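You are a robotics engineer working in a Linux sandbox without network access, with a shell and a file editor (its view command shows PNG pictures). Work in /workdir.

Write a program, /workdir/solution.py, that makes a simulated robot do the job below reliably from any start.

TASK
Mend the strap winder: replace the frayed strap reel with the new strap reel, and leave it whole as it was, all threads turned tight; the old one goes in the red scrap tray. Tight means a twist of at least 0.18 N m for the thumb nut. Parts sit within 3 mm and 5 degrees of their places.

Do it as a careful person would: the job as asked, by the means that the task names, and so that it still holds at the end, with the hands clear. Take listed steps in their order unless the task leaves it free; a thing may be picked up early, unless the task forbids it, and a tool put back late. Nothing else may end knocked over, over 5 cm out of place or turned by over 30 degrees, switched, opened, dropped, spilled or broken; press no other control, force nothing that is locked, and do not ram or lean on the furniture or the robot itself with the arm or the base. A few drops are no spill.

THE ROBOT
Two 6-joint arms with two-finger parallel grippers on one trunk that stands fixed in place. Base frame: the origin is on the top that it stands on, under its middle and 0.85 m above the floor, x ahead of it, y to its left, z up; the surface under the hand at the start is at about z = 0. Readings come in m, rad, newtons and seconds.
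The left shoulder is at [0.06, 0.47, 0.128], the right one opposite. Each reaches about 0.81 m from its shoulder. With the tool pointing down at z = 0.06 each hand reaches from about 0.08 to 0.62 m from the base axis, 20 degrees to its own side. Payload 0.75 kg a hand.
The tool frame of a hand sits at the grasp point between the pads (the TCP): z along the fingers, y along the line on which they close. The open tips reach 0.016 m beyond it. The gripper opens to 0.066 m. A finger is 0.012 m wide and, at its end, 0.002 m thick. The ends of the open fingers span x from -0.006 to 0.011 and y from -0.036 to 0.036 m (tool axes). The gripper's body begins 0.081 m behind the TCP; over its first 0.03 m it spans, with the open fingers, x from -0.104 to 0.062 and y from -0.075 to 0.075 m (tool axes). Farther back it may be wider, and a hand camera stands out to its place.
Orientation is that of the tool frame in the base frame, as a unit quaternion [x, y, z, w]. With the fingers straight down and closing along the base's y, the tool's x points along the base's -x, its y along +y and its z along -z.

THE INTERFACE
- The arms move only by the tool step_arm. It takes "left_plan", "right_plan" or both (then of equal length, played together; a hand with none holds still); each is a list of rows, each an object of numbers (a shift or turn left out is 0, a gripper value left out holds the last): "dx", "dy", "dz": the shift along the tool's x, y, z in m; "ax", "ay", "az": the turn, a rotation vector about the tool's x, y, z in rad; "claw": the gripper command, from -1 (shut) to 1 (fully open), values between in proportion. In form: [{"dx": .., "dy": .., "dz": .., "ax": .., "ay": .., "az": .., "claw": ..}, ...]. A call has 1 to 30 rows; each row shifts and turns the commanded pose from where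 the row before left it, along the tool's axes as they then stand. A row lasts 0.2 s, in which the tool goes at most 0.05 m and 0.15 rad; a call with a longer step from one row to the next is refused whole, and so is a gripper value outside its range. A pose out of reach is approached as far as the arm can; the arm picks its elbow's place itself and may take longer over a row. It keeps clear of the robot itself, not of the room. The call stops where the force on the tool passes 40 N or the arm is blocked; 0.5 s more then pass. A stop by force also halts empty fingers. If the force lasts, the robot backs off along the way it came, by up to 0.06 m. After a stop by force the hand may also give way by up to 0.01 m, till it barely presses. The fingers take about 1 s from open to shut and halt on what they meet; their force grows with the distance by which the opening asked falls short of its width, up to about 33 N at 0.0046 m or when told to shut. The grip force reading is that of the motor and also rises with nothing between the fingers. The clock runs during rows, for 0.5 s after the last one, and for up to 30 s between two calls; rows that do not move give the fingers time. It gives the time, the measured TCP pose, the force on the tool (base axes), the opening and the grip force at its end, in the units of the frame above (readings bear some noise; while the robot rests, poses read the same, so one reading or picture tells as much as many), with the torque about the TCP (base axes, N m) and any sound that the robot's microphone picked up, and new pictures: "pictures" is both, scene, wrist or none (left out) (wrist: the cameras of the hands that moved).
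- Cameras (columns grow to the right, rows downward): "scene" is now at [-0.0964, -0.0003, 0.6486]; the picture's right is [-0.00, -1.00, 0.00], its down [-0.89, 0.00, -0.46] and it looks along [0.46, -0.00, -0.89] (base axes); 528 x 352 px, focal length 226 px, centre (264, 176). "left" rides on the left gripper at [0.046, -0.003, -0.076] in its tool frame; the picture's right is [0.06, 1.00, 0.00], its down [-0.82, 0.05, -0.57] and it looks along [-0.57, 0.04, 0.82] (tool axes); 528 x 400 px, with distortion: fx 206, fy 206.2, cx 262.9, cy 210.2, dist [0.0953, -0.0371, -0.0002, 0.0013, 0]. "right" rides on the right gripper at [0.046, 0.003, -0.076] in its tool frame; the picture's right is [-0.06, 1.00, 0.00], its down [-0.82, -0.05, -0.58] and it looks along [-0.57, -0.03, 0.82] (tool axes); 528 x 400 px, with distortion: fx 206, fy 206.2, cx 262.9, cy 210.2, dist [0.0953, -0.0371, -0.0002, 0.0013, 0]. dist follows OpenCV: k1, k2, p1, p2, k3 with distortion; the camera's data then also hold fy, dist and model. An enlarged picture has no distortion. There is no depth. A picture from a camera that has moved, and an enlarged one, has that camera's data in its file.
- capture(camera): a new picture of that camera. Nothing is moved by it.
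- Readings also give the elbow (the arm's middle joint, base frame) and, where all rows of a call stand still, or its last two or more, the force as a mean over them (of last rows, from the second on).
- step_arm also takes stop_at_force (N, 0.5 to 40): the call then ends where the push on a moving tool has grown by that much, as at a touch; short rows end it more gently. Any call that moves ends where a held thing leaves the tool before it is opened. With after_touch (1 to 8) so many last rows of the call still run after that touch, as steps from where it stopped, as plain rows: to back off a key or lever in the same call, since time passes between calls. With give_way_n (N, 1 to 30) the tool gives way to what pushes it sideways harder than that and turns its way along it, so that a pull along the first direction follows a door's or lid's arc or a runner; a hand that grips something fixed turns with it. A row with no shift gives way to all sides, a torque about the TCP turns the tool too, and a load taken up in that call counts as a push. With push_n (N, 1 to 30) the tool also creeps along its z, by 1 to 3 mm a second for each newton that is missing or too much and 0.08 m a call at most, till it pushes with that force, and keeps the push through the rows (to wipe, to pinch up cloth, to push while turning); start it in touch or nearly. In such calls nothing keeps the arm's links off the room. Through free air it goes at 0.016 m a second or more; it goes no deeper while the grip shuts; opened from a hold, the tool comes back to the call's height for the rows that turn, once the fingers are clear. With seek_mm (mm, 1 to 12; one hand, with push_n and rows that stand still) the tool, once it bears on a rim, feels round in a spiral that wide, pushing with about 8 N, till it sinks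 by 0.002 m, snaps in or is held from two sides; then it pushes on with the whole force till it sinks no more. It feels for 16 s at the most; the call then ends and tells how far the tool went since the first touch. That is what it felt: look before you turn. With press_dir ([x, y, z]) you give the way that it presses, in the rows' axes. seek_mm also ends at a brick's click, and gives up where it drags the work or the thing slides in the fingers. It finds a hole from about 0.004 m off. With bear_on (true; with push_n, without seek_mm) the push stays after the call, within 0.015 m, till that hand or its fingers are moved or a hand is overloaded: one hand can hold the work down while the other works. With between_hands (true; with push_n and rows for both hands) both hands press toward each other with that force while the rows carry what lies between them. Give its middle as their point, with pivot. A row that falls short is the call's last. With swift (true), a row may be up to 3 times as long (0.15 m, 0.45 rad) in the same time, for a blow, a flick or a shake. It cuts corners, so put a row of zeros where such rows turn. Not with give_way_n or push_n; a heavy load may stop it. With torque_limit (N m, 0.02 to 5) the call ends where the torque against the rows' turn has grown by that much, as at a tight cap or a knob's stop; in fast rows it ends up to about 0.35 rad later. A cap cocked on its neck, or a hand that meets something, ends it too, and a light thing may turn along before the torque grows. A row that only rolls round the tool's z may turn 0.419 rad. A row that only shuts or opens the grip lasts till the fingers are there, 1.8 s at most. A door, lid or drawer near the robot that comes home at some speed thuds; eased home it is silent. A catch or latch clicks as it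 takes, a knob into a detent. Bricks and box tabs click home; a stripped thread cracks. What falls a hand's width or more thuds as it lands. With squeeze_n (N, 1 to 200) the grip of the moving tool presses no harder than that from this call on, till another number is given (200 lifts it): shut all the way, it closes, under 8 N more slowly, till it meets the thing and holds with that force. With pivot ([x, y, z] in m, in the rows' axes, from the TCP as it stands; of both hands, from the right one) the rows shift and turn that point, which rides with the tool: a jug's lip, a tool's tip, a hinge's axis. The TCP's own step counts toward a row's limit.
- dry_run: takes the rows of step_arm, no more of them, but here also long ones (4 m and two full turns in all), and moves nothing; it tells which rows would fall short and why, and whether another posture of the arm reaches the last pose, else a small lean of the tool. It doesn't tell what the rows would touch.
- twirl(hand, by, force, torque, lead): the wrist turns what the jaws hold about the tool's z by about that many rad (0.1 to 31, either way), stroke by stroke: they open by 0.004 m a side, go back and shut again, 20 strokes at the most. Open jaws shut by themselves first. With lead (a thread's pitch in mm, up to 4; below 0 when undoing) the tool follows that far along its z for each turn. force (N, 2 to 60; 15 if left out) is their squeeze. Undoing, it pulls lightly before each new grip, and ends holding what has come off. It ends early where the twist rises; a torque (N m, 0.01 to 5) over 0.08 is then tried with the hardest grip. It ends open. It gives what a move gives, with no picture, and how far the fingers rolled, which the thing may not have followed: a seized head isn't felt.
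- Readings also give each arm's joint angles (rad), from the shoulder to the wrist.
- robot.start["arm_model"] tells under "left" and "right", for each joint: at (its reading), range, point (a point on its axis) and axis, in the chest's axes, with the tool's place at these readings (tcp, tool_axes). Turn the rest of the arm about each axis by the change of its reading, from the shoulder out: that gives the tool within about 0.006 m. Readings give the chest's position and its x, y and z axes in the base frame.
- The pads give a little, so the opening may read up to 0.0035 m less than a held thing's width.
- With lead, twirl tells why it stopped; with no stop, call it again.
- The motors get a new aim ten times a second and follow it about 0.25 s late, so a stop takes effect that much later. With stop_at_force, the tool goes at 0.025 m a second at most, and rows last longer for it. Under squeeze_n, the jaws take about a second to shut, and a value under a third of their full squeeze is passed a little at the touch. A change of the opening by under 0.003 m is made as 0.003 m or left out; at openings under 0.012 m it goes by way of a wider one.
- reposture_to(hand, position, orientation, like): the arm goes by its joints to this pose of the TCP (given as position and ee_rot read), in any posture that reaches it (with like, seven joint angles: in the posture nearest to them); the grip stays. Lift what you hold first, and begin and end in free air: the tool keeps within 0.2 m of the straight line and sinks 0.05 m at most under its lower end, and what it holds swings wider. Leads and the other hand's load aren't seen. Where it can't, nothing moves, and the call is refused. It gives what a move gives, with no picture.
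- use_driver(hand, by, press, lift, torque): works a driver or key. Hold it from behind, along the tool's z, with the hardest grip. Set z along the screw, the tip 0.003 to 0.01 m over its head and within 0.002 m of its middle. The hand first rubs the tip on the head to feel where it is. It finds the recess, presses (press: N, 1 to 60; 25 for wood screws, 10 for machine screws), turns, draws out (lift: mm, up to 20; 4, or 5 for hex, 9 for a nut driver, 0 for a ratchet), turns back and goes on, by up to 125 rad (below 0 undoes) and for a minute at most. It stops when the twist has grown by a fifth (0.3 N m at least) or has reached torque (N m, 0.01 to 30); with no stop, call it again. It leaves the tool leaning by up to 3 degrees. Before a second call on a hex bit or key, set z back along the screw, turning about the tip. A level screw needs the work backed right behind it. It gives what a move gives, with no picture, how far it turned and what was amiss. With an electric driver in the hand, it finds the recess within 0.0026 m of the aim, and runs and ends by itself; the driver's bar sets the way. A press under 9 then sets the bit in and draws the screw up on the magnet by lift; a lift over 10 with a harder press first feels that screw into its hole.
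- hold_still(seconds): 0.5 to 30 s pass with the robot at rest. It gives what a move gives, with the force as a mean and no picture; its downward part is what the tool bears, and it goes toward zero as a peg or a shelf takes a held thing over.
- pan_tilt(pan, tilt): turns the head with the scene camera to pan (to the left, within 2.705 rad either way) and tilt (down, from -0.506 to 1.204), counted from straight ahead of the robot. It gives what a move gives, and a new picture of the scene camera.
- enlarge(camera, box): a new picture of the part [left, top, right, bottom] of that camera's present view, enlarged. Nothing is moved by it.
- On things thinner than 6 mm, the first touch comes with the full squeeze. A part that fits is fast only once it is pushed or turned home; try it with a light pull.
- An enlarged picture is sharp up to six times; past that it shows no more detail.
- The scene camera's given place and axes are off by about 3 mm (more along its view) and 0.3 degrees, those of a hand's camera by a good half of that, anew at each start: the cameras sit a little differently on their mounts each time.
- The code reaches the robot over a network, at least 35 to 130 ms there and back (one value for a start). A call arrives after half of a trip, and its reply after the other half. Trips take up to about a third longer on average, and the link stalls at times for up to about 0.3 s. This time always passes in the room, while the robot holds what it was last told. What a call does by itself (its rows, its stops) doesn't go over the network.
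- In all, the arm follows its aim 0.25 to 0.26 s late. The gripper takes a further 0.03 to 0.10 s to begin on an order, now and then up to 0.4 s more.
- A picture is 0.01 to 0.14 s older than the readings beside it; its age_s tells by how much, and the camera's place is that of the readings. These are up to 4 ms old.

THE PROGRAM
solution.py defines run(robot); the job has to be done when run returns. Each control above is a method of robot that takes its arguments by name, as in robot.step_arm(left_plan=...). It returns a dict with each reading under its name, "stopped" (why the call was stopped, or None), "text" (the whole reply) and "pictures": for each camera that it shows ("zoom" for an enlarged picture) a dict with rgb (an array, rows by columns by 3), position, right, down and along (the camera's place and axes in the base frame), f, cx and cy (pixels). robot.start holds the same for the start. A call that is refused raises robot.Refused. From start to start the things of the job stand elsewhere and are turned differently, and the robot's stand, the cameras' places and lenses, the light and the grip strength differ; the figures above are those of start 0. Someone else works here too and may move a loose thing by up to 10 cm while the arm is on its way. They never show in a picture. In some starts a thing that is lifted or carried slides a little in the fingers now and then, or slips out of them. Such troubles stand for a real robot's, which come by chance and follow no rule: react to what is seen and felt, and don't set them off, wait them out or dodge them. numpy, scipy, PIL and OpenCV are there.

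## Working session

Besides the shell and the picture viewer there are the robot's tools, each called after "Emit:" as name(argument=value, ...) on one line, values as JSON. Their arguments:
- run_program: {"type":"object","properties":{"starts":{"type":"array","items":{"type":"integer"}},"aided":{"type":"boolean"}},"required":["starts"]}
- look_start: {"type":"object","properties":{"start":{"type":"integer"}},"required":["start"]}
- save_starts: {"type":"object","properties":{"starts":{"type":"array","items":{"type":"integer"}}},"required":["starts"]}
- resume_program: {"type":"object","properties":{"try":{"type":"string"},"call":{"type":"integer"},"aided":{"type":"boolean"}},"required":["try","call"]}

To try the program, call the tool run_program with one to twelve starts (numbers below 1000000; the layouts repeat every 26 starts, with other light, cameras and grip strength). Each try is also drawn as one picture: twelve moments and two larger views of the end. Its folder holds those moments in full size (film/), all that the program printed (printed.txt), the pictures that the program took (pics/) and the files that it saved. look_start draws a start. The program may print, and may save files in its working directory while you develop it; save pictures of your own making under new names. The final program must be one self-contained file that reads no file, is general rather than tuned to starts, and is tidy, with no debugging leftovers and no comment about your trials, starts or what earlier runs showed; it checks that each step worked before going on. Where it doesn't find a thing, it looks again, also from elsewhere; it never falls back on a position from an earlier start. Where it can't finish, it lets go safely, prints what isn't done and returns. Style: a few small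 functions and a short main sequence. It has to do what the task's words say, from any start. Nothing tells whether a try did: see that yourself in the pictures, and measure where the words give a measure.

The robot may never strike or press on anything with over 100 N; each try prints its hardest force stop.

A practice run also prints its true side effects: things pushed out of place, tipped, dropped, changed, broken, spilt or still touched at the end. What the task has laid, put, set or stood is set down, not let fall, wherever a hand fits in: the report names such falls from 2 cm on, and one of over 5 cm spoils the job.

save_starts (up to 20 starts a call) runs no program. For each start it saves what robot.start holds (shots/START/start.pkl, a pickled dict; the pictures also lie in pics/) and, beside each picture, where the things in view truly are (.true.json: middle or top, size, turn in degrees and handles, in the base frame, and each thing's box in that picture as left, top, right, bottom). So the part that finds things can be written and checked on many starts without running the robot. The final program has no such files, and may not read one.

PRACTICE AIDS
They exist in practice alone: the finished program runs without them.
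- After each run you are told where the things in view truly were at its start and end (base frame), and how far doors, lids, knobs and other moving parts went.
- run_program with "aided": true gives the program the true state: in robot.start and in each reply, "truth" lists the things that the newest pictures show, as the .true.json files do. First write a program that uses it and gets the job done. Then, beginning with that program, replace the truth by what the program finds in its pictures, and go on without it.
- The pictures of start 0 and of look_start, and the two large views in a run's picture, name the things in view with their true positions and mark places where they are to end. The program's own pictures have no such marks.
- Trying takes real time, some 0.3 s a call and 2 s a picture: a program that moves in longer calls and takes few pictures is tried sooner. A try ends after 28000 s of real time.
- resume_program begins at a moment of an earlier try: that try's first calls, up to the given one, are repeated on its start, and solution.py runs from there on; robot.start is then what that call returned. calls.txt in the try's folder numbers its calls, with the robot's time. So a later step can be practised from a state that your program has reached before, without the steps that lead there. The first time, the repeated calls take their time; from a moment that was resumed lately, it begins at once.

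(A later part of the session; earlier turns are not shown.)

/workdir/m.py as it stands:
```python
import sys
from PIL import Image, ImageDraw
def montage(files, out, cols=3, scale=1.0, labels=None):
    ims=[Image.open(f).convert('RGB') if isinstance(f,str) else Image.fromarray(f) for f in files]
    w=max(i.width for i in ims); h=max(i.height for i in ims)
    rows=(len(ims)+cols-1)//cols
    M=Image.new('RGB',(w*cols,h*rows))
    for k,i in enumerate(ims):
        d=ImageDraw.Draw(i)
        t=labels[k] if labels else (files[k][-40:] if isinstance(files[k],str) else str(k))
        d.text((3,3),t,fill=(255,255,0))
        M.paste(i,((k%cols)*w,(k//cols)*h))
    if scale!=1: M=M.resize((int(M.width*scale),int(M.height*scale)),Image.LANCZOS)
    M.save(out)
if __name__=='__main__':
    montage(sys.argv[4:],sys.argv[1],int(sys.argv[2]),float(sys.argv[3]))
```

```bash
cd /workdir && cat src/2arm.py
```

```text
# ---------------------------------------------------------------- moving

JOINTS = [0, 1, 3, 4, 5, 6]            # the readings also list a joint that never moves
SLACK = np.array([0.0042, 0.010, 0.007, 0.0015, 0.002, 0.004])   # rad by which friction holds each joint back
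LEAST = np.array([0.002, 0.010, 0.004, 0.0, 0.0, 0.0])           # smaller steps are left to the wrist
ROW_KEYS = ('dx', 'dy', 'dz', 'ax', 'ay', 'az')
WIDE_OPEN = 0.066


class Chain:
    """The joints of one arm."""

    def __init__(self, start, side):
        model, chest = start['arm_model'][side], np.array(start['chest position'])
        self.rest, self.limits, self.axes = (np.array(model[key])[JOINTS] for key in ('at', 'range', 'axis'))
        self.limits[2, 0] = 0.26       # keep the elbow bent
        self.points = np.array(model['point'])[JOINTS] + chest
        self.tcp = np.array(model['tcp']) + chest
        self.tool = Rotation.from_matrix(np.transpose(model['tool_axes'])).as_matrix()

    def forward(self, angles):
        """Tool position, tool axes and Jacobian."""
        rot, shift, axes, points = np.eye(3), np.zeros(3), [], []
        for axis, point, step in zip(self.axes, self.points, turn(self.axes * (angles - self.rest)[:, None])):
            axes.append(rot @ axis)
            points.append(rot @ point + shift)
            shift = shift + rot @ (point - step @ point)
            rot = rot @ step
        tcp = rot @ self.tcp + shift
        return tcp, rot @ self.tool, np.vstack([np.cross(axes, tcp - np.array(points)).T, np.transpose(axes)])

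    def solve(self, position, axes, angles, still):
        """Joint angles near the given ones for a tool pose, and its miss; where it must, the tool leans."""
        weights = np.repeat([1.0, 0.03], 3)

        def errors(q):
            tcp, rot, _ = self.forward(q)
            return np.r_[np.r_[tcp - position, rotvec(rot @ axes.T)] * weights, 30 * still * (q - angles)]

        fit = least_squares(errors, np.clip(angles, *self.limits.T),
                            lambda q: np.vstack([self.forward(q)[2] * weights[:, None], 30 * np.diag(still)]),
                            self.limits.T, 'dogbox', gtol=1e-10, max_nfev=20)
        return fit.x, np.linalg.norm(fit.fun)

    def path(self, angles, shift, twist, count, still=np.zeros(6)):
        """Joint angles along a straight move, without the joints that it hardly needs."""
        tcp, rot, _ = self.forward(angles)
        path = [angles]
        for share in np.arange(1, count + 1) / count:
            reached, miss = self.solve(tcp + shift * share, turn(twist * share) @ rot, path[-1], still)
            if miss > 0.006:
                raise Trouble('a place is out of reach')
            path.append(reached)
        idle = np.abs(np.array(path) - angles).max(0) < LEAST
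        return self.path(angles, shift, twist, count, 1.0 * idle) if idle.any() and not still.any() else path[1:]


class Hand:
    """One arm. Its poses are true ones: the readings plus the error last seen by its camera."""

    def __init__(self, robot, side):
        self.robot, self.side = robot, side
        self.chain = Chain(robot.start, side)
        self.offset, self.skew, self.mount = np.zeros(3), np.eye(3), np.zeros(3)
        self.load, self.load_shift, self.load_turn = None, np.zeros(3), DOWN
        self.take(robot.start)
        self.aim = self.planned = self.angles.copy()

    def take(self, reply):
        self.read_position = np.array(reply[self.side + '_position'])
        self.read_axes = Rotation.from_quat(reply[self.side + '_ee_rot']).as_matrix()
        self.angles = np.array(reply[self.side + '_joint angles'])[JOINTS]
        self.gap, self.stopped = reply[self.side + '_finger_gap'], reply.get('stopped')
        self.twist = float(reply[self.side + '_moment'][2])

    @property
    def position(self):
        return self.read_position + self.offset

    @property
    def axes(self):
        return self.skew @ self.read_axes

    @property
    def load_pose(self):
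        return self.position + self.axes @ self.load_shift, self.axes @ self.load_turn

    def step(self, rows, **options):
        self.take(self.robot.step_arm(**{self.side + '_plan': rows}, **options))
        if self.load and self.gap < self.load.width - 0.005:
            part, self.load = self.load, None
            part.position = self.load_pose[0]
            raise Slipped(f'the {part.name} slipped out of the fingers')

    def move(self, position, axes, pace=0.025):
        """Goes along a straight line, with each joint's aim led ahead by what its friction takes."""
        shift, twist = position - self.position, rotvec(axes @ self.axes.T)
        roll = twist @ self.chain.forward(self.angles)[2][3:, 5]
        if abs(roll) > 2 and abs(self.angles[5] + roll) > 2.9:
            twist *= 1 - 2 * np.pi / np.linalg.norm(twist)      # the wrist has to go the long way round
        count = int(np.clip(max(np.linalg.norm(shift) / pace, np.linalg.norm(twist) / 0.1), 1, 29) + 0.99)
        before = stuck = self.angles
        lead, aims = self.aim - before, [self.aim]
        for angles in self.chain.path(before, shift, self.skew.T @ twist, count):
            moving = np.abs(angles - stuck) > 0.0007
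            lead = np.where(moving, SLACK * np.sign(angles - stuck), np.clip(lead, -SLACK, SLACK))
            stuck = np.where(moving, angles, stuck)
            aims.append(angles + lead)
        poses = [self.chain.forward(aim)[:2] for aim in aims]
        try:
            self.step([dict(zip(ROW_KEYS, np.r_[r0.T @ (p1 - p0), rotvec(r0.T @ r1)].tolist()))
                       for (p0, r0), (p1, r1) in zip(poses, poses[1:])] + [{}])
        finally:
            self.planned = aims[-1]
            sliding = np.abs(self.angles - before) > SLACK / 2 + 0.002
            self.aim = self.angles + np.where(sliding, lead, np.clip(aims[-1] - self.angles, -SLACK, SLACK))
        if self.stopped:
            raise Trouble(f'the {self.side} hand met something on its way')

    def push(self, position, axes):
        """Goes down slowly; tells whether something held it up. The next move takes the pressure off."""
        height = self.position[2]
        self.move(position, axes, 0.003)
        if self.position[2] - position[2] > 0.002:
            self.aim = self.planned
        return height - self.position[2] < 0.0008

    def settle(self, position, axes, within=0.001, pace=0.012):
        """Moves, and corrects until the tool is there."""
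        for _ in range(5):
            self.move(position, axes, pace)
            if flat_distance(self.position, position) < within and abs(self.position[2] - position[2]) < 0.0025:
                break
        return np.linalg.norm(self.position - position) < 0.005

    def carrying(self, position, axes):
        """The tool's pose that brings the load to this pose."""
        tool = axes @ self.load_turn.T
        return position - tool @ self.load_shift, tool

    def roll(self, angle, pace=0.41, **options):
        count = int(abs(angle) / pace) + 1
        self.step([{'az': float(angle / count)}] * count, **options)
        self.aim[5] = self.angles[5]

    def open(self, gap=WIDE_OPEN):
        self.load = None
        self.step([{'claw': min(2 * gap / WIDE_OPEN - 1, 1.0)}])

    def shut(self, squeeze=200):
        self.step([{'claw': -1.0}], squeeze_n=squeeze)

    def picture(self):
        return self.robot.capture(camera=self.side)['pictures'][self.side]

    def view(self, picture):
        """The picture from where the camera truly is, without the fingers."""
        view = View(picture)
        view.position = self.position + self.skew @ (view.position - self.read_position) + self.axes @ self.mount
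        view.axes = self.skew @ view.axes
        for side in (1, -1):
            view.hide(self.position + ((FINGER + [0, self.gap / 2, 0]) * [1, side, 1]) @ self.axes.T)
        return view

    def find_mount(self):
        """Tells from the open fingertips how the camera sits on its mount."""
        match = search(View(self.picture()), FINGERTIPS, self.read_position, self.read_axes, [0.005] * 3, 0.001)
        if match:
            self.mount = self.read_axes.T @ (self.read_position - match.position)
        return bool(match)

    def correct(self, match, landmark):
        """Takes the hand's error to be what makes the match fall on the landmark."""
        change = landmark.axes @ match.axes.T
        self.offset = landmark.position + change @ (self.position - match.position) - self.read_position
        self.skew = change @ self.skew
```

```bash
cd /workdir && cat src/3job.py; cat devlog.py; cat dbg.py
```

```text
# ---------------------------------------------------------------- the bench

TRAVEL = 0.137                  # height of the TCP on its way, where a load clears the stud
WORK_AREA = np.array([0.32, -0.1, BOARD_TOP]), (0.2, 0.42, 0.0)
ROLL = 2.85                     # rad that the wrist rolls either way in a stroke
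TIGHT = 0.30                    # N m that the nut gets; 0.18 is asked


class Bench:
    """The robot and what it knows of the things."""

    def __init__(self, robot):
        self.robot, self.left, self.right = robot, Hand(robot, 'left'), Hand(robot, 'right')
        askew, reel = np.radians([0, -4, 4]), dict(room=(0.047, 0.047), width=0.031, grip=0.040, seat=0.004)
        self.winder = Thing('winder', CLOSED_CASE, (0.07, 0.089), -0.019, askew, keyed=True)
        self.tray = Thing('scrap tray', TRAY, (0.063, 0.07), 0.0, askew, keyed=True)
        self.cover = Thing('cover', COVER, (0.056, 0.075), -0.019, askew, True, 0.043, 0.0285, 0.036)
        self.nut = Thing('thumb nut', NUT, (0.025, 0.05), 0.0, np.radians([0, -10, 10]), False, 0.0325, 0.021, 0.058)
        self.old_reel, self.new_reel = Thing('frayed reel', OLD_REEL, **reel), Thing('new reel', NEW_REEL, **reel)
        self.overview = None

    def seat(self, part):
        return self.winder.position + UP * part.seat

    def heading(self, hand, position):
        """The yaw that keeps the gripper's long side away from what stands around the board."""
        if hand is self.left:
            return self.winder.axes @ yawed(np.pi)
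        near_end = ((position - self.winder.position) @ self.winder.axes)[1] < BOARD[0, 1] + 0.045
        return self.winder.axes @ yawed(np.pi / 2 if near_end else 0.0)


def rise(hand):
    position, axes = at_height(hand.position, TRAVEL), hand.axes
    for _ in range(3):
        if hand.position[2] < TRAVEL - 0.006:
            hand.move(position, axes, 0.012)


def travel(hand, position, axes, height=TRAVEL):
    rise(hand)
    hand.move(at_height(position, height), axes)


def rest(bench, hand):
    position = np.array([0.2, 0.35 if hand is bench.left else -0.35, 0.25])
    if flat_distance(hand.position, position) > 0.03:
        travel(hand, position, yawed(np.pi if hand is bench.left else 0.0) @ DOWN, position[2])


# ---------------------------------------------------------------- finding

def scene_view(bench, centre, spans):
    corners = bench.overview.project(centre + (np.array(spans) + 0.07) * np.array(list(product((-1, 1), (-1, 1), (0, 1)))))
    size = bench.overview.rgb.shape[1::-1]
    box = np.clip([corners.min(0), corners.max(0)], 0, size).astype(int).ravel().tolist()
    return View(bench.robot.enlarge(camera='scene', box=box)['pictures']['zoom'])


def lookouts(bench, hand, centre, spans):
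    """Views of a region: from the head, again with the hands out of the way, then from a hand."""
    yield scene_view(bench, centre, spans)
    rest(bench, bench.left)
    rest(bench, bench.right)
    yield scene_view(bench, centre, spans)
    for aside in (0.0, -0.08, 0.08):
        travel(hand, np.array([0.3, (0.2 if hand is bench.left else -0.2) + aside]), DOWN, 0.3)
        yield hand.view(hand.picture())


def find(bench, hand, thing, centre, spans):
    yaws = np.radians(np.arange(-30, 31, 10)) if thing.keyed else [0.0]
    for view in lookouts(bench, hand, centre, spans):
        match = search(view, thing.outline, centre, np.eye(3), spans, 0.008 if thing.keyed else 0.004, yaws, count=8)
        if match:
            thing.position, thing.axes = match.position, match.axes
            return
    raise Trouble(f'the {thing.name} was not found')


def without_yaw(thing, axes, reference):
    """Of a round thing's turn only the tilt counts."""
    return axes if thing.keyed else turn(np.cross(reference[:, 2], axes[:, 2])) @ reference


def align(hand, landmark, picture, span=0.008):
    """Corrects the hand by where its camera sees the landmark."""
    view = hand.view(picture)
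    if hand.load:
        position, axes = hand.load_pose
        edge = hand.load.outline.points
        view.hide(position + np.vstack([edge, edge * [1, 1, 0]]) @ axes.T)
    match = search(view, landmark.outline, landmark.position, landmark.axes, (span, span, span / 2), span / 5,
                   landmark.yaws, tilt=2 * span)
    if match:
        hand.correct(match, landmark)
    return bool(match)


def sight(bench, hand, part, span):
    """Looks for a part within span of where it is thought to be."""
    picture = hand.picture()
    if hand is bench.right and flat_distance(hand.position, bench.winder.position) < 0.02:
        align(hand, bench.winder, picture)
    match = search(hand.view(picture), part.outline, part.position, part.axes, (span, span, 0.005), 0.0025,
                   part.yaws, tilt=0.02)
    if match:
        part.position, part.axes = match.position, without_yaw(part, match.axes, np.eye(3))
    return bool(match)


def inspect(hand, picture):
    """Sees how the load sits in the fingers."""
    position, axes = hand.load_pose
    match = search(hand.view(picture), hand.load.outline, position, axes, [0.008] * 3, 0.002, hand.load.yaws, tilt=0.03)
    if match:
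        hand.load_shift = hand.axes.T @ (match.position - hand.position)
        hand.load_turn = hand.axes.T @ without_yaw(hand.load, match.axes, axes)
    return bool(match)


def calibrate(bench, hand, landmark):
    """Brings a hand over a landmark and learns its error there."""
    for height in (0.16, 0.18, 0.17):
        axes = bench.heading(hand, landmark.position) @ DOWN
        travel(hand, landmark.position - [0.01, 0, 0], axes, height)
        if align(hand, landmark, hand.picture(), 0.03):
            travel(hand, landmark.position, axes)
            if align(hand, landmark, hand.picture()):
                return
        find(bench, hand, landmark, at_height(landmark.position, BOARD_TOP), (0.13, 0.13, 0.0))
    raise Trouble(f'the {hand.side} hand did not see the {landmark.name}')


def survey(bench):
    for hand in (bench.left, bench.right):
        mounted = hand.find_mount()
        rest(bench, hand)
        if not mounted:
            hand.find_mount()
    bench.overview = View(bench.robot.pan_tilt(pan=0.0, tilt=1.05)['pictures']['scene'])
    for hand, thing in ((bench.right, bench.winder), (bench.right, bench.new_reel), (bench.left, bench.tray)):
        find(bench, hand, thing, *WORK_AREA)
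    for part in (bench.nut, bench.cover, bench.old_reel):
        part.position, part.axes = bench.seat(part), bench.winder.axes
    calibrate(bench, bench.right, bench.winder)


# ---------------------------------------------------------------- where to put parts aside

def free_spot(bench, part, taken, hands):
    """The free place nearest the winder that the hands reach, fairly on the board or well off it."""
    winder = bench.winder
    local = grid(np.zeros(3), (0.26, 0.26, 0.0), 0.005)
    spots = winder.position + local @ winder.axes.T
    cost = np.linalg.norm(local, axis=1)
    for thing, position in taken:
        apart = np.abs((spots - position) @ winder.axes + [0, part.middle - thing.middle, 0])[:, :2]
        cost += 50 * np.maximum(0.012 - (apart - part.room - thing.room).max(1), 0)
    for hand in hands:
        reach = np.linalg.norm((spots - hand.chain.points[0])[:, :2], axis=1)
        cost += 20 * np.maximum(np.maximum(0.24 - reach, reach - 0.55), 0)
    middle = local[:, :2] + [0, part.middle]
    on_board = np.minimum(middle - BOARD[0], BOARD[1] - middle).min(1) > 0.022
    off_board = middle[:, 0] + part.room[0] + 0.01 < BOARD[0, 0]
    best = np.argmin(np.where(on_board | off_board, cost, np.inf))
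    return at_height(spots[best], BOARD_TOP if on_board[best] else 0.0)


def parking_spot(bench, part):
    """A place for this part that leaves room for those that come off after it."""
    order = [bench.nut, bench.cover, bench.old_reel]
    index = order.index(part)
    taken = [(thing, thing.position) for thing in [bench.winder, bench.tray, bench.new_reel] + order[:index]]
    for other in order[index:][::-1]:
        hands = [bench.right, bench.left] if other is bench.old_reel else [bench.right]
        taken.append((other, free_spot(bench, other, taken, hands)))
    return taken[-1][1]


# ---------------------------------------------------------------- handling

def grip_position(part, axes):
    """Where the TCP goes: the pads' middle lies a little along the tool's x."""
    return part.position + UP * part.grip - 0.0025 * axes[:, 0]


def pick(bench, hand, part):
    for _ in range(4):
        heading = part.axes if part.keyed else bench.heading(hand, part.position)
        axes = yawed(rotvec(heading)[2]) @ DOWN
        travel(hand, part.position, axes)
        if not sight(bench, hand, part, 0.035):
            find(bench, hand, part, at_height(part.position, BOARD_TOP), (0.13, 0.13, 0.0))
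            continue
        hand.open(part.width + 0.022)
        hand.move(grip_position(part, axes) + UP * 0.024, axes, 0.015)
        if not sight(bench, hand, part, 0.008):
            continue
        if not hand.settle(grip_position(part, axes), axes, 0.0015, 0.006):
            continue
        hand.shut()
        if abs(hand.gap - part.width) < 0.003:
            hand.load, hand.load_shift = part, hand.axes.T @ (part.position - hand.position)
            hand.load_turn = hand.axes.T @ (part.axes if part.keyed else heading)
            return
        hand.open(part.width + 0.022)
    raise Trouble(f'the {part.name} could not be gripped')


def carry(hand, position, axes):
    """Brings the load over a position, and sees how it then sits in the fingers."""
    rise(hand)
    travel(hand, *hand.carrying(position, axes))
    if not inspect(hand, hand.picture()):
        raise Trouble(f'the {hand.load.name} does not sit right in the fingers')


def lower(hand, position, axes, steps=16):
    """Lowers the load to this pose until something bears it; tells how far above the pose that is."""
    for _ in range(steps):
        height = hand.load_pose[0][2]
        step = np.clip(height - position[2] - 0.003, 0.004, 0.012)
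        if hand.push(*hand.carrying(at_height(position, height - step), axes)):
            break
    return hand.load_pose[0][2] - position[2]


def let_go(hand):
    part = hand.load
    hand.move(hand.position, hand.axes)
    part.position, part.axes = hand.load_pose
    hand.open(part.width + 0.02)
    rise(hand)


def set_down(bench, hand, spot):
    axes = bench.heading(hand, spot)
    carry(hand, spot, axes)
    hand.settle(*hand.carrying(spot + UP * 0.035, axes), 0.002)
    if lower(hand, spot, axes) > 0.008:
        raise Trouble(f'something is in the way of the {hand.load.name}')
    let_go(hand)


def slip_over_stud(bench, hand):
    """Brings the load's bore over the stud's tip, by sight and by touch."""
    tip, axes = bench.winder.position + UP * STUD_TIP, bench.winder.axes
    carry(hand, tip, axes)
    for attempt in range(10):
        aside = 0.0005 * max(attempt - 2, 0) * np.array([np.cos(2.4 * attempt), np.sin(2.4 * attempt), 0])
        hand.move(*hand.carrying(tip + aside + UP * 0.008, axes), 0.008)
        picture = hand.picture()
        inspect(hand, picture)
        if hand.load is not bench.cover:
            align(hand, bench.winder, picture)
        hand.settle(*hand.carrying(tip + aside + UP * 0.004, axes), 0.0005, 0.004)
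        if lower(hand, tip + aside - UP * 0.006, axes, 4) < 0.002:
            return
    raise Trouble(f'the {hand.load.name} did not go over the stud')


def fit(bench, hand):
    """Slides the load down the stud to its seat."""
    seat, axes = bench.seat(hand.load), bench.winder.axes
    slip_over_stud(bench, hand)
    for degrees in (0, 1.5, -1.5, 3, -3, 0):
        if lower(hand, seat, axes @ yawed(np.radians(degrees))) < 0.002:
            return let_go(hand)
    raise Trouble(f'the {hand.load.name} did not go down to its seat')


def transfer(bench, hand, part, put):
    """Picks a part up and puts it somewhere; if it slips out, fetches it again."""
    for _ in range(4):
        try:
            if hand.load is not part:
                pick(bench, hand, part)
            return put()
        except Slipped as slip:
            print(slip)
            hand.open()
    raise Trouble(f'the {part.name} kept slipping')


# ---------------------------------------------------------------- the nut

def grip_nut(bench, start, squeeze):
    """Rolls the open hand to the start of a stroke and grips the nut on its stud."""
    hand, nut = bench.right, bench.nut
    hand.roll(start - hand.angles[5])
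    axes = yawed(rotvec(hand.axes @ DOWN)[2]) @ DOWN
    position = grip_position(nut, axes)
    if flat_distance(hand.position, position) > 0.002 or abs(hand.position[2] - position[2]) > 0.002:
        hand.settle(position, axes, 0.0015, 0.006)
    hand.shut(squeeze)
    if abs(hand.gap - nut.width) > 0.003:
        raise Trouble('the thumb nut is not between the fingers')


def stroke(bench, way, squeeze, **options):
    """One stroke of the wrist, +1 tightening and -1 undoing; the nut is followed along its thread."""
    hand, nut = bench.right, bench.nut
    grip_nut(bench, -way * ROLL, squeeze)
    start = hand.angles[5]
    hand.roll(2 * way * ROLL, **options)
    stopped = hand.stopped
    hand.open(nut.width + 0.018)
    seat = bench.seat(nut)[2]
    nut.position[2] = np.clip(nut.position[2] - PITCH * (hand.angles[5] - start) / (2 * np.pi), seat, seat + THREAD)
    return stopped


def take_off_nut(bench):
    """Turns the nut back until a light pull takes it off the stud without the winder."""
    hand, nut = bench.right, bench.nut
    hand.open(nut.width + 0.018)
    for strokes in (7, 2, 2, 2):
        for _ in range(strokes):
            stroke(bench, -1, 200)
        pick(bench, hand, nut)
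        position, axes = hand.position, hand.axes
        for lift in (0.006, 0.012):
            hand.move(position + UP * lift, axes, 0.003)
        if align(hand, bench.winder, hand.picture()) and hand.load_pose[0][2] > bench.seat(nut)[2] + THREAD + 0.003:
            return
        hand.move(hand.position - UP * 0.006, axes, 0.003)
        hand.open(nut.width + 0.018)
    raise Trouble('the thumb nut did not come off its thread')


def screw_on(bench):
    hand, nut = bench.right, bench.nut
    hand.load = None
    nut.position = bench.seat(nut) + UP * THREAD
    hand.roll(ROLL - hand.angles[5], torque_limit=0.12)
    hand.move(hand.position, hand.axes)
    hand.open(nut.width + 0.018)
    for _ in range(9):
        if stroke(bench, 1, 8, torque_limit=0.12):
            break
        _say('truth',[t for t in bench.robot.capture(camera='right').get('truth',[]) if 'nut' in t['name']])
    _say('truth',[t for t in bench.robot.capture(camera='right').get('truth',[]) if 'nut' in t['name']])
    grip_nut(bench, 0.0, 200)
    for _ in range(40):
        hand.roll(0.025)
    _say('truth',[t for t in bench.robot.capture(camera='right').get('truth',[]) if 'nut' in t['name']])
    hand.open()
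    rise(hand)


def park(bench, part):
    spot = parking_spot(bench, part)
    transfer(bench, bench.right, part, lambda: set_down(bench, bench.right, spot))


def scrap(bench):
    rest(bench, bench.right)
    calibrate(bench, bench.left, bench.tray)
    transfer(bench, bench.left, bench.old_reel, lambda: set_down(bench, bench.left, bench.tray.position + UP * 0.004))
    rest(bench, bench.left)


def run(robot):
    bench = Bench(robot)
    hand = bench.right
    survey(bench)
    take_off_nut(bench)
    park(bench, bench.nut)
    park(bench, bench.cover)
    bench.winder.outline = OPEN_CASE
    park(bench, bench.old_reel)
    scrap(bench)
    transfer(bench, hand, bench.new_reel, lambda: fit(bench, hand))
    sight(bench, hand, bench.new_reel, 0.008)
    transfer(bench, hand, bench.cover, lambda: fit(bench, hand))
    bench.winder.outline = CLOSED_CASE
    transfer(bench, hand, bench.nut, lambda: slip_over_stud(bench, hand))
    screw_on(bench)


# ---- development logging
import pickle as _pk, traceback as _tb, inspect as _ins
from PIL import Image as _Im, ImageDraw as _Dr
np.set_printoptions(precision=1, suppress=True, linewidth=200)
_T = []; _PICS = []; _S = {'t': 0, 'n': 0, 'truth': {}, 'depth': 0}
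def _say(*a): _T.append(f"{_S['n']:4d} {_S['t']:6.1f} " + '  ' * _S['depth'] + ' '.join(str(x) for x in a))
class _Log:
    def __init__(self, robot):
        self._r = robot; self.start = robot.start; self.Refused = robot.Refused; self.log = []
        self._add('start', {}, robot.start)
    def _add(self, name, kw, r):
        d = {k: v for k, v in r.items() if k != 'pictures'}
        d['pictures'] = {c: {a: b for a, b in p.items() if a != 'rgb'} for c, p in r.get('pictures', {}).items()}
        self.log.append((name, kw, d)); _S['t'] = r.get('t', _S['t']); _S['n'] = len(self.log) - 1; _S['last'] = r if 't' in r else _S.get('last')
        if r.get('truth'): _S['truth'] = {t['name']: t for t in r['truth']}
        if r.get('stopped'): _say('STOP', r['stopped'][:150])
        extra = [l for l in r['text'].split('\n') if l and not l.startswith(('left', 'right', 'chest', 'head', 't:', 'stopped', 'stops so far'))]
        if extra and name == 'step_arm': _say('TEXT', extra)
    def __getattr__(self, name):
        f = getattr(self._r, name)
        def g(**kw):
            r = f(**kw); self._add(name, kw, r); return r
        return g
_NAMES = {id(v): k for k, v in list(globals().items()) if isinstance(v, Outline)}
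_TRUE = {'NUT': ('thumb nut', .009), 'NEW_REEL': ('new strap reel', .018), 'OLD_REEL': ('frayed strap reel', .018), 'COVER': ('winder cover', .011),
         'OPEN_CASE': ('winder case', .036), 'CLOSED_CASE': ('winder case', .036), 'TRAY': ('scrap tray', .011)}
_search = search
def search(view, outline, position, axes, *a, **k):
    m = _search(view, outline, position, axes, *a, **k); name = _NAMES.get(id(outline), '?'); who = _ins.stack()[1].function
    t = _S['truth'].get(_TRUE.get(name, ('',))[0]); tt = ''
    if t: tt = f"true {(np.array(t['centre']) - [0, -.019 * ('CASE' in name or name == 'COVER'), _TRUE[name][1]]) * 1000} y{t['yaw']} t{t['tilt']}"
    _say('see', who, name, f'q{m.quality:.2f} s{m.seen:.2f}', 'at', m.position * 1000, 'd', (m.position - position) * 1000, 'rot', np.degrees(rotvec(m.axes @ axes.T)), tt, '' if m else 'FAIL')
    im = 255 * (view.rgb / 255) ** .8; im[view.clear == 0] = im[view.clear == 0] * .8 + [0, 0, 30]; im = im.astype(np.uint8).copy()
    o = outline.seen_from((view.position - m.position) @ m.axes)
    for u in view.project(m.position + o.points @ m.axes.T):
        if np.all(np.abs(u) < 1e4): cv2.circle(im, (int(round(u[0] * 16)), int(round(u[1] * 16))), 14, (255, 0, 255) if m else (255, 255, 0), -1, cv2.LINE_AA, 4)
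    cv2.putText(im, f"{_S['n']} {who} {name} {m.quality:.2f}", (4, 14), 0, .5, (0, 255, 255), 1, cv2.LINE_AA)
    _PICS.append((_S['n'], name, who, cv2.imencode('.jpg', im[..., ::-1])[1].tobytes()))
    _S.setdefault('searches', []).append((_S['n'], name, who, view.position, view.axes, position, axes, a, k, m.position, m.axes, m.quality, m.seen))
    return m
def _wrap(name):
    f = globals()[name]
    def g(*a, **k):
        _say(name, *[x.name if isinstance(x, Thing) else x.side if isinstance(x, Hand) else x * 1000 if isinstance(x, np.ndarray) and x.shape == (3,) else x if isinstance(x, (int, float)) else '' for x in a])
        _S['depth'] += 1
        try:
            r = f(*a, **k)
            if isinstance(r, float): _say('->', round(r * 1000, 1))
            return r
        finally: _S['depth'] -= 1
    globals()[name] = g
for _n in 'survey find calibrate pick carry lower let_go set_down slip_over_stud fit grip_nut take_off_nut park scrap run_down tighten screw_on check recover regrip put_in_tray'.split():
    if _n in globals(): _wrap(_n)
_move = Hand.move
def _m(self, position, axes, *a, **k):
    try: _move(self, position, axes, *a, **k)
    finally: _say('mv', self.side[0], position * 1000, 'err', (self.position - position) * 1000, np.degrees(rotvec(self.axes @ axes.T)), 'F', np.array(_S['last'][self.side + '_ft_force']), 'gap', self.gap)
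Hand.move = _m
_roll = Hand.roll
def _r(self, angle, *a, **k):
    q = self.angles[5]; _roll(self, angle, *a, **k); _say('roll', round(angle, 3), 'went', round(self.angles[5] - q, 3), 'Mz', self.twist, 'at', self.position * 1000, 'F', np.array(_S['last'][self.side + '_ft_force']), 'gap', self.gap)
Hand.roll = _r
_shut = Hand.shut
def _s(self, *a, **k):
    _shut(self, *a, **k); _say('shut', self.gap, _S['last'][self.side + '_grip_force'], 'Mz', self.twist, 'at', self.position * 1000)
Hand.shut = _s
_init = Bench.__init__
def _i(self, robot): _init(self, robot); _S['bench'] = self
Bench.__init__ = _i
_run = run
def run(robot):
    L = _Log(robot)
    try: _run(L)
    except Exception:
        _T.append(_tb.format_exc()); print(_tb.format_exc()[-400:])
    finally:
        _pk.dump((L.log, _PICS, _S.get('searches')), open('log.pkl', 'wb')); open('trace.txt', 'w').write('\n'.join(_T) + '\n')
        b = _S.get('bench', L)
        _pk.dump({k: ({a: x for a, x in vars(v).items() if isinstance(x, np.ndarray)}) for k, v in vars(b).items() if isinstance(v, (Hand, Thing))}, open('state.pkl', 'wb'))
import sys,pickle,glob,cv2,numpy as np
from m import montage
run=glob.glob(f'runs/{sys.argv[1]}*')[0]; P=pickle.load(open(run+'/log.pkl','rb'))[1]
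sel=sys.argv[2:]
def want(p):
    return any((s.isdigit() and int(s)==p[0]) or s in (p[1],p[2]) or ('-' in s and int(s.split('-')[0])<=p[0]<=int(s.split('-')[1])) for s in sel)
ims=[cv2.imdecode(np.frombuffer(p[3],np.uint8),1)[...,::-1].copy() for p in P if want(p)][:12]
montage(ims,'v/a.png',min(3,len(ims)),labels=['']*len(ims)); print(len(ims))
```

```bash
cd /workdir && ls runs/015* && grep -n "slip_over_stud" runs/015*/trace.txt && tail -n 130 runs/015*/trace.txt | cut -c1-190 | head -80
```

```text
calls.txt
film
film.png
log.pkl
pics
printed.txt
solution.py
state.pkl
trace.txt
183: 150  231.8   slip_over_stud  right
223: 181  270.6   slip_over_stud  right
273: 215  312.8 slip_over_stud  right
392:    transfer(bench, hand, bench.nut, lambda: slip_over_stud(bench, hand))
397:    transfer(bench, hand, bench.nut, lambda: slip_over_stud(bench, hand))
401:  File "solution.py", line 716, in slip_over_stud
 216  315.8     mv r [149.9  -8.9 137. ] err [-0.5 -1.6 -2.2] [-0.2  0.1 -0.1] F [-0.1 -0.6 -2.2] gap 0.0319
 217  318.4     mv r [366.2 -14.9 137. ] err [1.1 0.8 0.2] [ 0.2  0.4 -0.2] F [-4.3 -7.2 -1.1] gap 0.0319
 218  318.4     see inspect NUT q0.99 s0.78 at [366.7 -14.6 117.4] d [ 1.1 -2.2 -1.3] rot [ -0.6  -1.  -12.3] true [363. -13. 120.] y48.0 t1 
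 219  320.1   mv r [365.5 -12.9 108.2] err [ 0.2 -0.1 -3.3] [-0.6  0.4 -0.1] F [1.9 2.7 2. ] gap 0.0319
 220  320.1   see inspect NUT q0.99 s0.78 at [365.  -13.7  84.9] d [ 0.2 -0.1 -0.3] rot [ -0.6  -0.2 -12.6] true [361. -12.  87.] y48.0 t2 
 220  320.1   see align CLOSED_CASE q1.00 s0.61 at [364.3 -13.7   8.8] d [-0.5 -0.5 -0.2] rot [-0.2 -0.1  0.1] true [363. -12.   9.] y-90.0 t0 
 221  321.5   mv r [365.3 -12.9 104.5] err [-0.6  0.2 -3.4] [0.  0.1 0.3] F [4.5 7.3 0.5] gap 0.0319
 222  322.4   mv r [365.3 -12.9 104.5] err [0.3 0.6 4. ] [ 0.2 -0.1  0. ] F [ 1.8  3.6 -1.2] gap 0.0319
 223  323.4   mv r [365.3 -12.9 104.5] err [-0.4 -0.9 -2.6] [-0.2  0.1 -0.1] F [3.4 6.6 1.2] gap 0.0319
 224  324.4   mv r [365.3 -12.9 104.5] err [-0.7 -1.   0.3] [-0.3  0.2 -0.1] F [-1.6  0.  -2. ] gap 0.0319
 225  325.3   mv r [365.3 -12.9 104.5] err [1.  1.2 2.9] [ 0.4 -0.2 -0.1] F [-1.  -1.7 -1.8] gap 0.0319
 225  325.3   lower right [364.8 -13.2  74.5]  4
 226  326.9     mv r [365.3 -12.9  97.5] err [-0.3  0.2  0.5] [ 0.4 -0.  -0.2] F [3.9 5.5 2.6] gap 0.0319
 227  328.1     mv r [365.3 -12.9  94. ] err [-0.6 -0.3  4.3] [ 0.3 -0.   0.3] F [2.5 5.2 0.2] gap 0.0319
 227  328.1     -> 3.8
 228  329.2   mv r [365.3 -12.9 108.5] err [-1.  -0.7 -0.4] [0.2 0.1 0.1] F [-1.8 -1.6 -1.8] gap 0.0319
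 229  329.2   see inspect NUT q0.94 s0.78 at [363.9 -14.   88.2] d [ 0.2 -0.1  0.2] rot [  0.1  -0.1 -12.7] true [360. -12.  90.] y48.0 t2 
 229  329.2   see align CLOSED_CASE q1.00 s0.62 at [364.8 -13.2   9.2] d [0.  0.  0.2] rot [ 0.2  0.  -0.1] true [363. -12.   9.] y-90.0 t0 
 230  330.5   mv r [365.2 -12.8 104.3] err [0.7 0.8 4.6] [ 0.3 -0.7  0.1] F [ 2.2  1.2 -1.1] gap 0.0319
 231  331.7   mv r [365.2 -12.8 104.3] err [ 0.  -0.8  6.7] [-0.1 -0.3 -0.2] F [-3.  -2.9 -1.8] gap 0.0319
 232  332.8   mv r [365.2 -12.8 104.3] err [ 0.2  0.3 -0.2] [ 0.3 -0.4  0.2] F [1.9 3.1 0.3] gap 0.0319
 232  332.8   lower right [364.8 -13.2  74.5]  4
 233  334.2     mv r [365.2 -12.8  97.3] err [0.1 0.3 0.6] [ 0.3 -0.4 -0. ] F [4.  5.3 4.3] gap 0.0319
 234  335.3     mv r [365.2 -12.8  93.9] err [ 0.2 -0.   4. ] [ 0.4 -0.5 -0.4] F [3.8 6.6 2.6] gap 0.0319
 234  335.3     -> 3.6
 235  336.5   mv r [365.2 -12.8 108.3] err [-0.8 -0.5  1.3] [ 0.1 -0.1  0.2] F [-5.5 -6.5 -1.6] gap 0.0319
 236  336.5   see inspect NUT q0.89 s0.77 at [363.7 -13.7  90.3] d [-0.3  0.   0.5] rot [ -0.   -0.5 -12.7] true [359. -12.  92.] y48.0 t2 
 236  336.5   see align CLOSED_CASE q1.00 s0.59 at [364.7 -13.4   9.1] d [-0.1 -0.2  0.1] rot [-0.  0.  0.] true [363. -12.   9.] y-90.0 t0 
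 237  338.0   mv r [365.7 -12.8 103.8] err [-0.7  1.5  2.7] [ 0.1 -0.3  0.2] F [-1.2 -2.5 -0.3] gap 0.0319
 238  338.9   mv r [365.7 -12.8 103.8] err [ 0.2 -0.8 -2.6] [-0.3  0.1 -0.2] F [0.5 1.2 2.1] gap 0.0319
 239  339.9   mv r [365.7 -12.8 103.8] err [-1.2 -0.7 -1.4] [-0.1  0.5 -0. ] F [-4.1 -5.  -2.1] gap 0.0319
 240  340.8   mv r [365.7 -12.8 103.8] err [1.  0.8 0.8] [ 0.2 -0.1 -0. ] F [-4.3 -5.4 -2.1] gap 0.0319
 241  341.8   mv r [365.7 -12.8 103.8] err [-0.3 -0.2 -2.3] [-0.2  0.3 -0. ] F [1.5 3.3 0.7] gap 0.0319
 241  341.8   lower right [364.8 -13.2  74.5]  4
 242  343.0     mv r [365.7 -12.8  96.8] err [ 0.2 -0.1  1.2] [-0.3  0.4 -0. ] F [-0.5 -0.8  1.4] gap 0.0319
 243  344.1     mv r [365.7 -12.8  94. ] err [0.9 0.8 3.7] [ 0.2  0.2 -0. ] F [1.  1.9 9.7] gap 0.0319
 243  344.1     -> 3.9
 244  345.3   mv r [366.  -12.4 107.8] err [ 0.9 -0.3 -2. ] [0.1 0.2 0.1] F [-4.2 -6.6 -1.4] gap 0.0319
 245  345.3   see inspect NUT q0.97 s0.77 at [365.8 -13.   85.9] d [-0.   0.2 -0.6] rot [ -0.1   0.6 -12.8] true [362. -12.  88.] y48.0 t3 
 245  345.3   see align CLOSED_CASE q1.00 s0.62 at [364.9 -12.9   9.1] d [0.1 0.4 0.1] rot [ 0.1 -0.1 -0. ] true [363. -12.   9.] y-90.0 t0 
 246  346.6   mv r [365.8 -12.6 104.4] err [ 0.6  0.1 -6.7] [-0.6  0.3  0.1] F [6.  7.5 0. ] gap 0.0319
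 247  347.7   mv r [365.8 -12.6 104.4] err [-0.1 -0.2 -0.8] [-0.  -0.1 -0. ] F [ 4.   5.6 -0.7] gap 0.0319
 247  347.7   lower right [365.1 -12.8  74.5]  4
 248  349.1     mv r [365.8 -12.6  97.4] err [-0.3 -0.3  2. ] [ 0.4 -0.5  0.1] F [ 2.3  4.5 -0.1] gap 0.0319
 249  350.2     mv r [365.8 -12.6  95.4] err [-0.8 -0.5  3. ] [ 0.1 -0.1  0.1] F [-3.5 -5.3 -0.3] gap 0.0319
 250  351.4     mv r [365.8 -12.6  94.4] err [-0.4 -0.1  6.3] [ 0.1 -0.1  0.1] F [-2.7 -5.6 -1.6] gap 0.0319
 250  351.4     -> 6.3
 251  352.3   mv r [364.5 -13.2 108.4] err [-1.1 -0.2 -0. ] [-0.1  0.4  0.1] F [-2.8 -5.2 -1.4] gap 0.0319
 252  352.3   see inspect NUT q0.99 s0.76 at [362.8 -13.9  88.8] d [ 0.3 -0.2  0.3] rot [ -0.   -0.  -12.8] true [359. -12.  91.] y48.0 t2 
 252  352.3   see align CLOSED_CASE q1.00 s0.61 at [364.6 -13.4   9.1] d [-0.2 -0.1  0.1] rot [0. 0. 0.] true [363. -12.   9.] y-90.0 t0 
 253  353.8   mv r [364.3 -13.  104.2] err [1.2 0.8 3.8] [ 0.1 -0.   0.1] F [ 0.3 -0.1  0.9] gap 0.0319
 254  355.0   mv r [364.3 -13.  104.2] err [ 0.2 -0.4 -4.9] [-0.2  0.1 -0. ] F [ 0.4  0.2 -0.3] gap 0.0319
 255  356.1   mv r [364.3 -13.  104.2] err [-0.5 -0.3  0.5] [-0.2  0.3 -0. ] F [-2.9 -3.9 -2.1] gap 0.0319
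 256  357.1   mv r [364.3 -13.  104.2] err [-0.  -0.6  0.3] [-0.4  0.1 -0. ] F [-0.9 -2.2 -0.4] gap 0.0319
 257  358.1   mv r [364.3 -13.  104.2] err [-0.9  0.3  0.5] [-0.1  0.3  0.1] F [-2.4 -3.6  0.6] gap 0.0319
 257  358.1   lower right [363.8 -13.4  74.5]  4
 258  359.4     mv r [364.3 -13.   97.2] err [0.4 0.8 1.4] [-0.  -0.   0.1] F [-0.6 -0.7  0.5] gap 0.0319
 259  360.6     mv r [364.3 -13.   94.6] err [0.6 1.4 3. ] [ 0.1 -0.   0.1] F [2.7 2.7 7.9] gap 0.0319
 260  361.7     mv r [364.3 -13.   93.6] err [0.7 1.6 4. ] [ 0.3 -0.2  0.1] F [2.3 2.6 8.9] gap 0.0319
 260  361.7     -> 3.4
 261  362.9   mv r [366.5 -13.6 108.2] err [-0.6  0.1 -2.4] [-0.  -0.1  0.1] F [-3.7 -4.8 -1.5] gap 0.0319
 262  362.9   see inspect NUT q0.96 s0.77 at [365.6 -14.   85.9] d [ 0.1 -0.1 -0.2] rot [  0.2  -0.2 -12.9] true [361. -13.  88.] y48.0 t2 
 262  362.9   see align CLOSED_CASE q1.00 s0.61 at [365.  -13.4   9. ] d [ 0.2 -0.2 -0. ] rot [-0.1 -0.  -0. ] true [363. -12.   9.] y-90.0 t0 
 263  364.2   mv r [366.5 -13.5 104.4] err [-0.  -0.4  1.2] [ 0.3 -0.4 -0.4] F [-1.4 -1.1 -0.2] gap 0.0319
 263  364.2   lower right [366.  -14.   74.5]  4
 264  365.6     mv r [366.5 -13.5  97.4] err [0.7 0.6 2.5] [ 0.4 -0.4 -0. ] F [1.8 1.4 0.9] gap 0.0319
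 265  366.7     mv r [366.5 -13.5  95.9] err [ 0.2 -0.5  3.8] [ 0.2 -0.3 -0. ] F [-0.4 -2.3  0. ] gap 0.0319
 265  366.7     -> 5.3
 266  367.9   mv r [364.7 -10.7 108.4] err [-0.1 -0.2  1.1] [ 0.3 -0.3  0.1] F [-4.1 -6.9 -1.6] gap 0.0319
 267  367.9   see inspect NUT q0.93 s0.77 at [363.9 -11.2  90.3] d [-0.3  0.2  0.7] rot [  0.1  -0.5 -12.7] true [360. -10.  92.] y48.0 t2 
 267  367.9   see align CLOSED_CASE q1.00 s0.58 at [364.5 -12.9   8.9] d [-0.2  0.3 -0.1] rot [0.1 0.  0. ] true [363. -12.   9.] y-90.0 t0 
 268  369.4   mv r [365.2 -11.  103.7] err [-0.2  0.2  0.5] [-0.4  0.1  0.2] F [-3.4 -5.5 -1. ] gap 0.0319
 268  369.4   lower right [364.2 -11.3  74.5]  4
 269  370.8     mv r [365.2 -11.   96.7] err [0.5 1.2 0.9] [ 0.  -0.2  0.1] F [2.2 3.6 8.6] gap 0.0319
 270  371.9     mv r [365.2 -11.   93.6] err [0.7 1.2 4. ] [ 0.3 -0.1 -0.1] F [-2.1 -1.9  5.3] gap 0.0319
 270  371.9     -> 3.9
 271  373.1   mv r [364.6 -15.1 107.7] err [ 2.  -2.5 -5. ] [-0.5  0.6 -0.4] F [5.4 7.6 1.5] gap 0.0319
 272  373.1   see inspect NUT q0.99 s0.75 at [365.6 -18.3  82.6] d [ 0.1 -0.2 -0.9] rot [ -0.2   0.3 -12.8] true [361. -17.  85.] y48.0 t3 
 272  373.1   see align CLOSED_CASE q1.00 s0.62 at [365.  -13.1   8.9] d [ 0.2  0.1 -0.1] rot [-0.   0.  -0.1] true [363. -11.   9.] y-90.0 t0 
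 273  374.4   mv r [364.3 -15.  104.6] err [-0.2  0.8  0.6] [-0.1 -0.2  0.2] F [5.7 7.8 0.4] gap 0.0319
```

```bash
cd /workdir && python3 dbg.py 015 NUT && cat m.py
```

```text
12
import sys
from PIL import Image, ImageDraw
def montage(files, out, cols=3, scale=1.0, labels=None):
    ims=[Image.open(f).convert('RGB') if isinstance(f,str) else Image.fromarray(f) for f in files]
    w=max(i.width for i in ims); h=max(i.height for i in ims)
    rows=(len(ims)+cols-1)//cols
    M=Image.new('RGB',(w*cols,h*rows))
    for k,i in enumerate(ims):
        d=ImageDraw.Draw(i)
        t=labels[k] if labels else (files[k][-40:] if isinstance(files[k],str) else str(k))
        d.text((3,3),t,fill=(255,255,0))
        M.paste(i,((k%cols)*w,(k//cols)*h))
    if scale!=1: M=M.resize((int(M.width*scale),int(M.height*scale)),Image.LANCZOS)
    M.save(out)
if __name__=='__main__':
    montage(sys.argv[4:],sys.argv[1],int(sys.argv[2]),float(sys.argv[3]))
```

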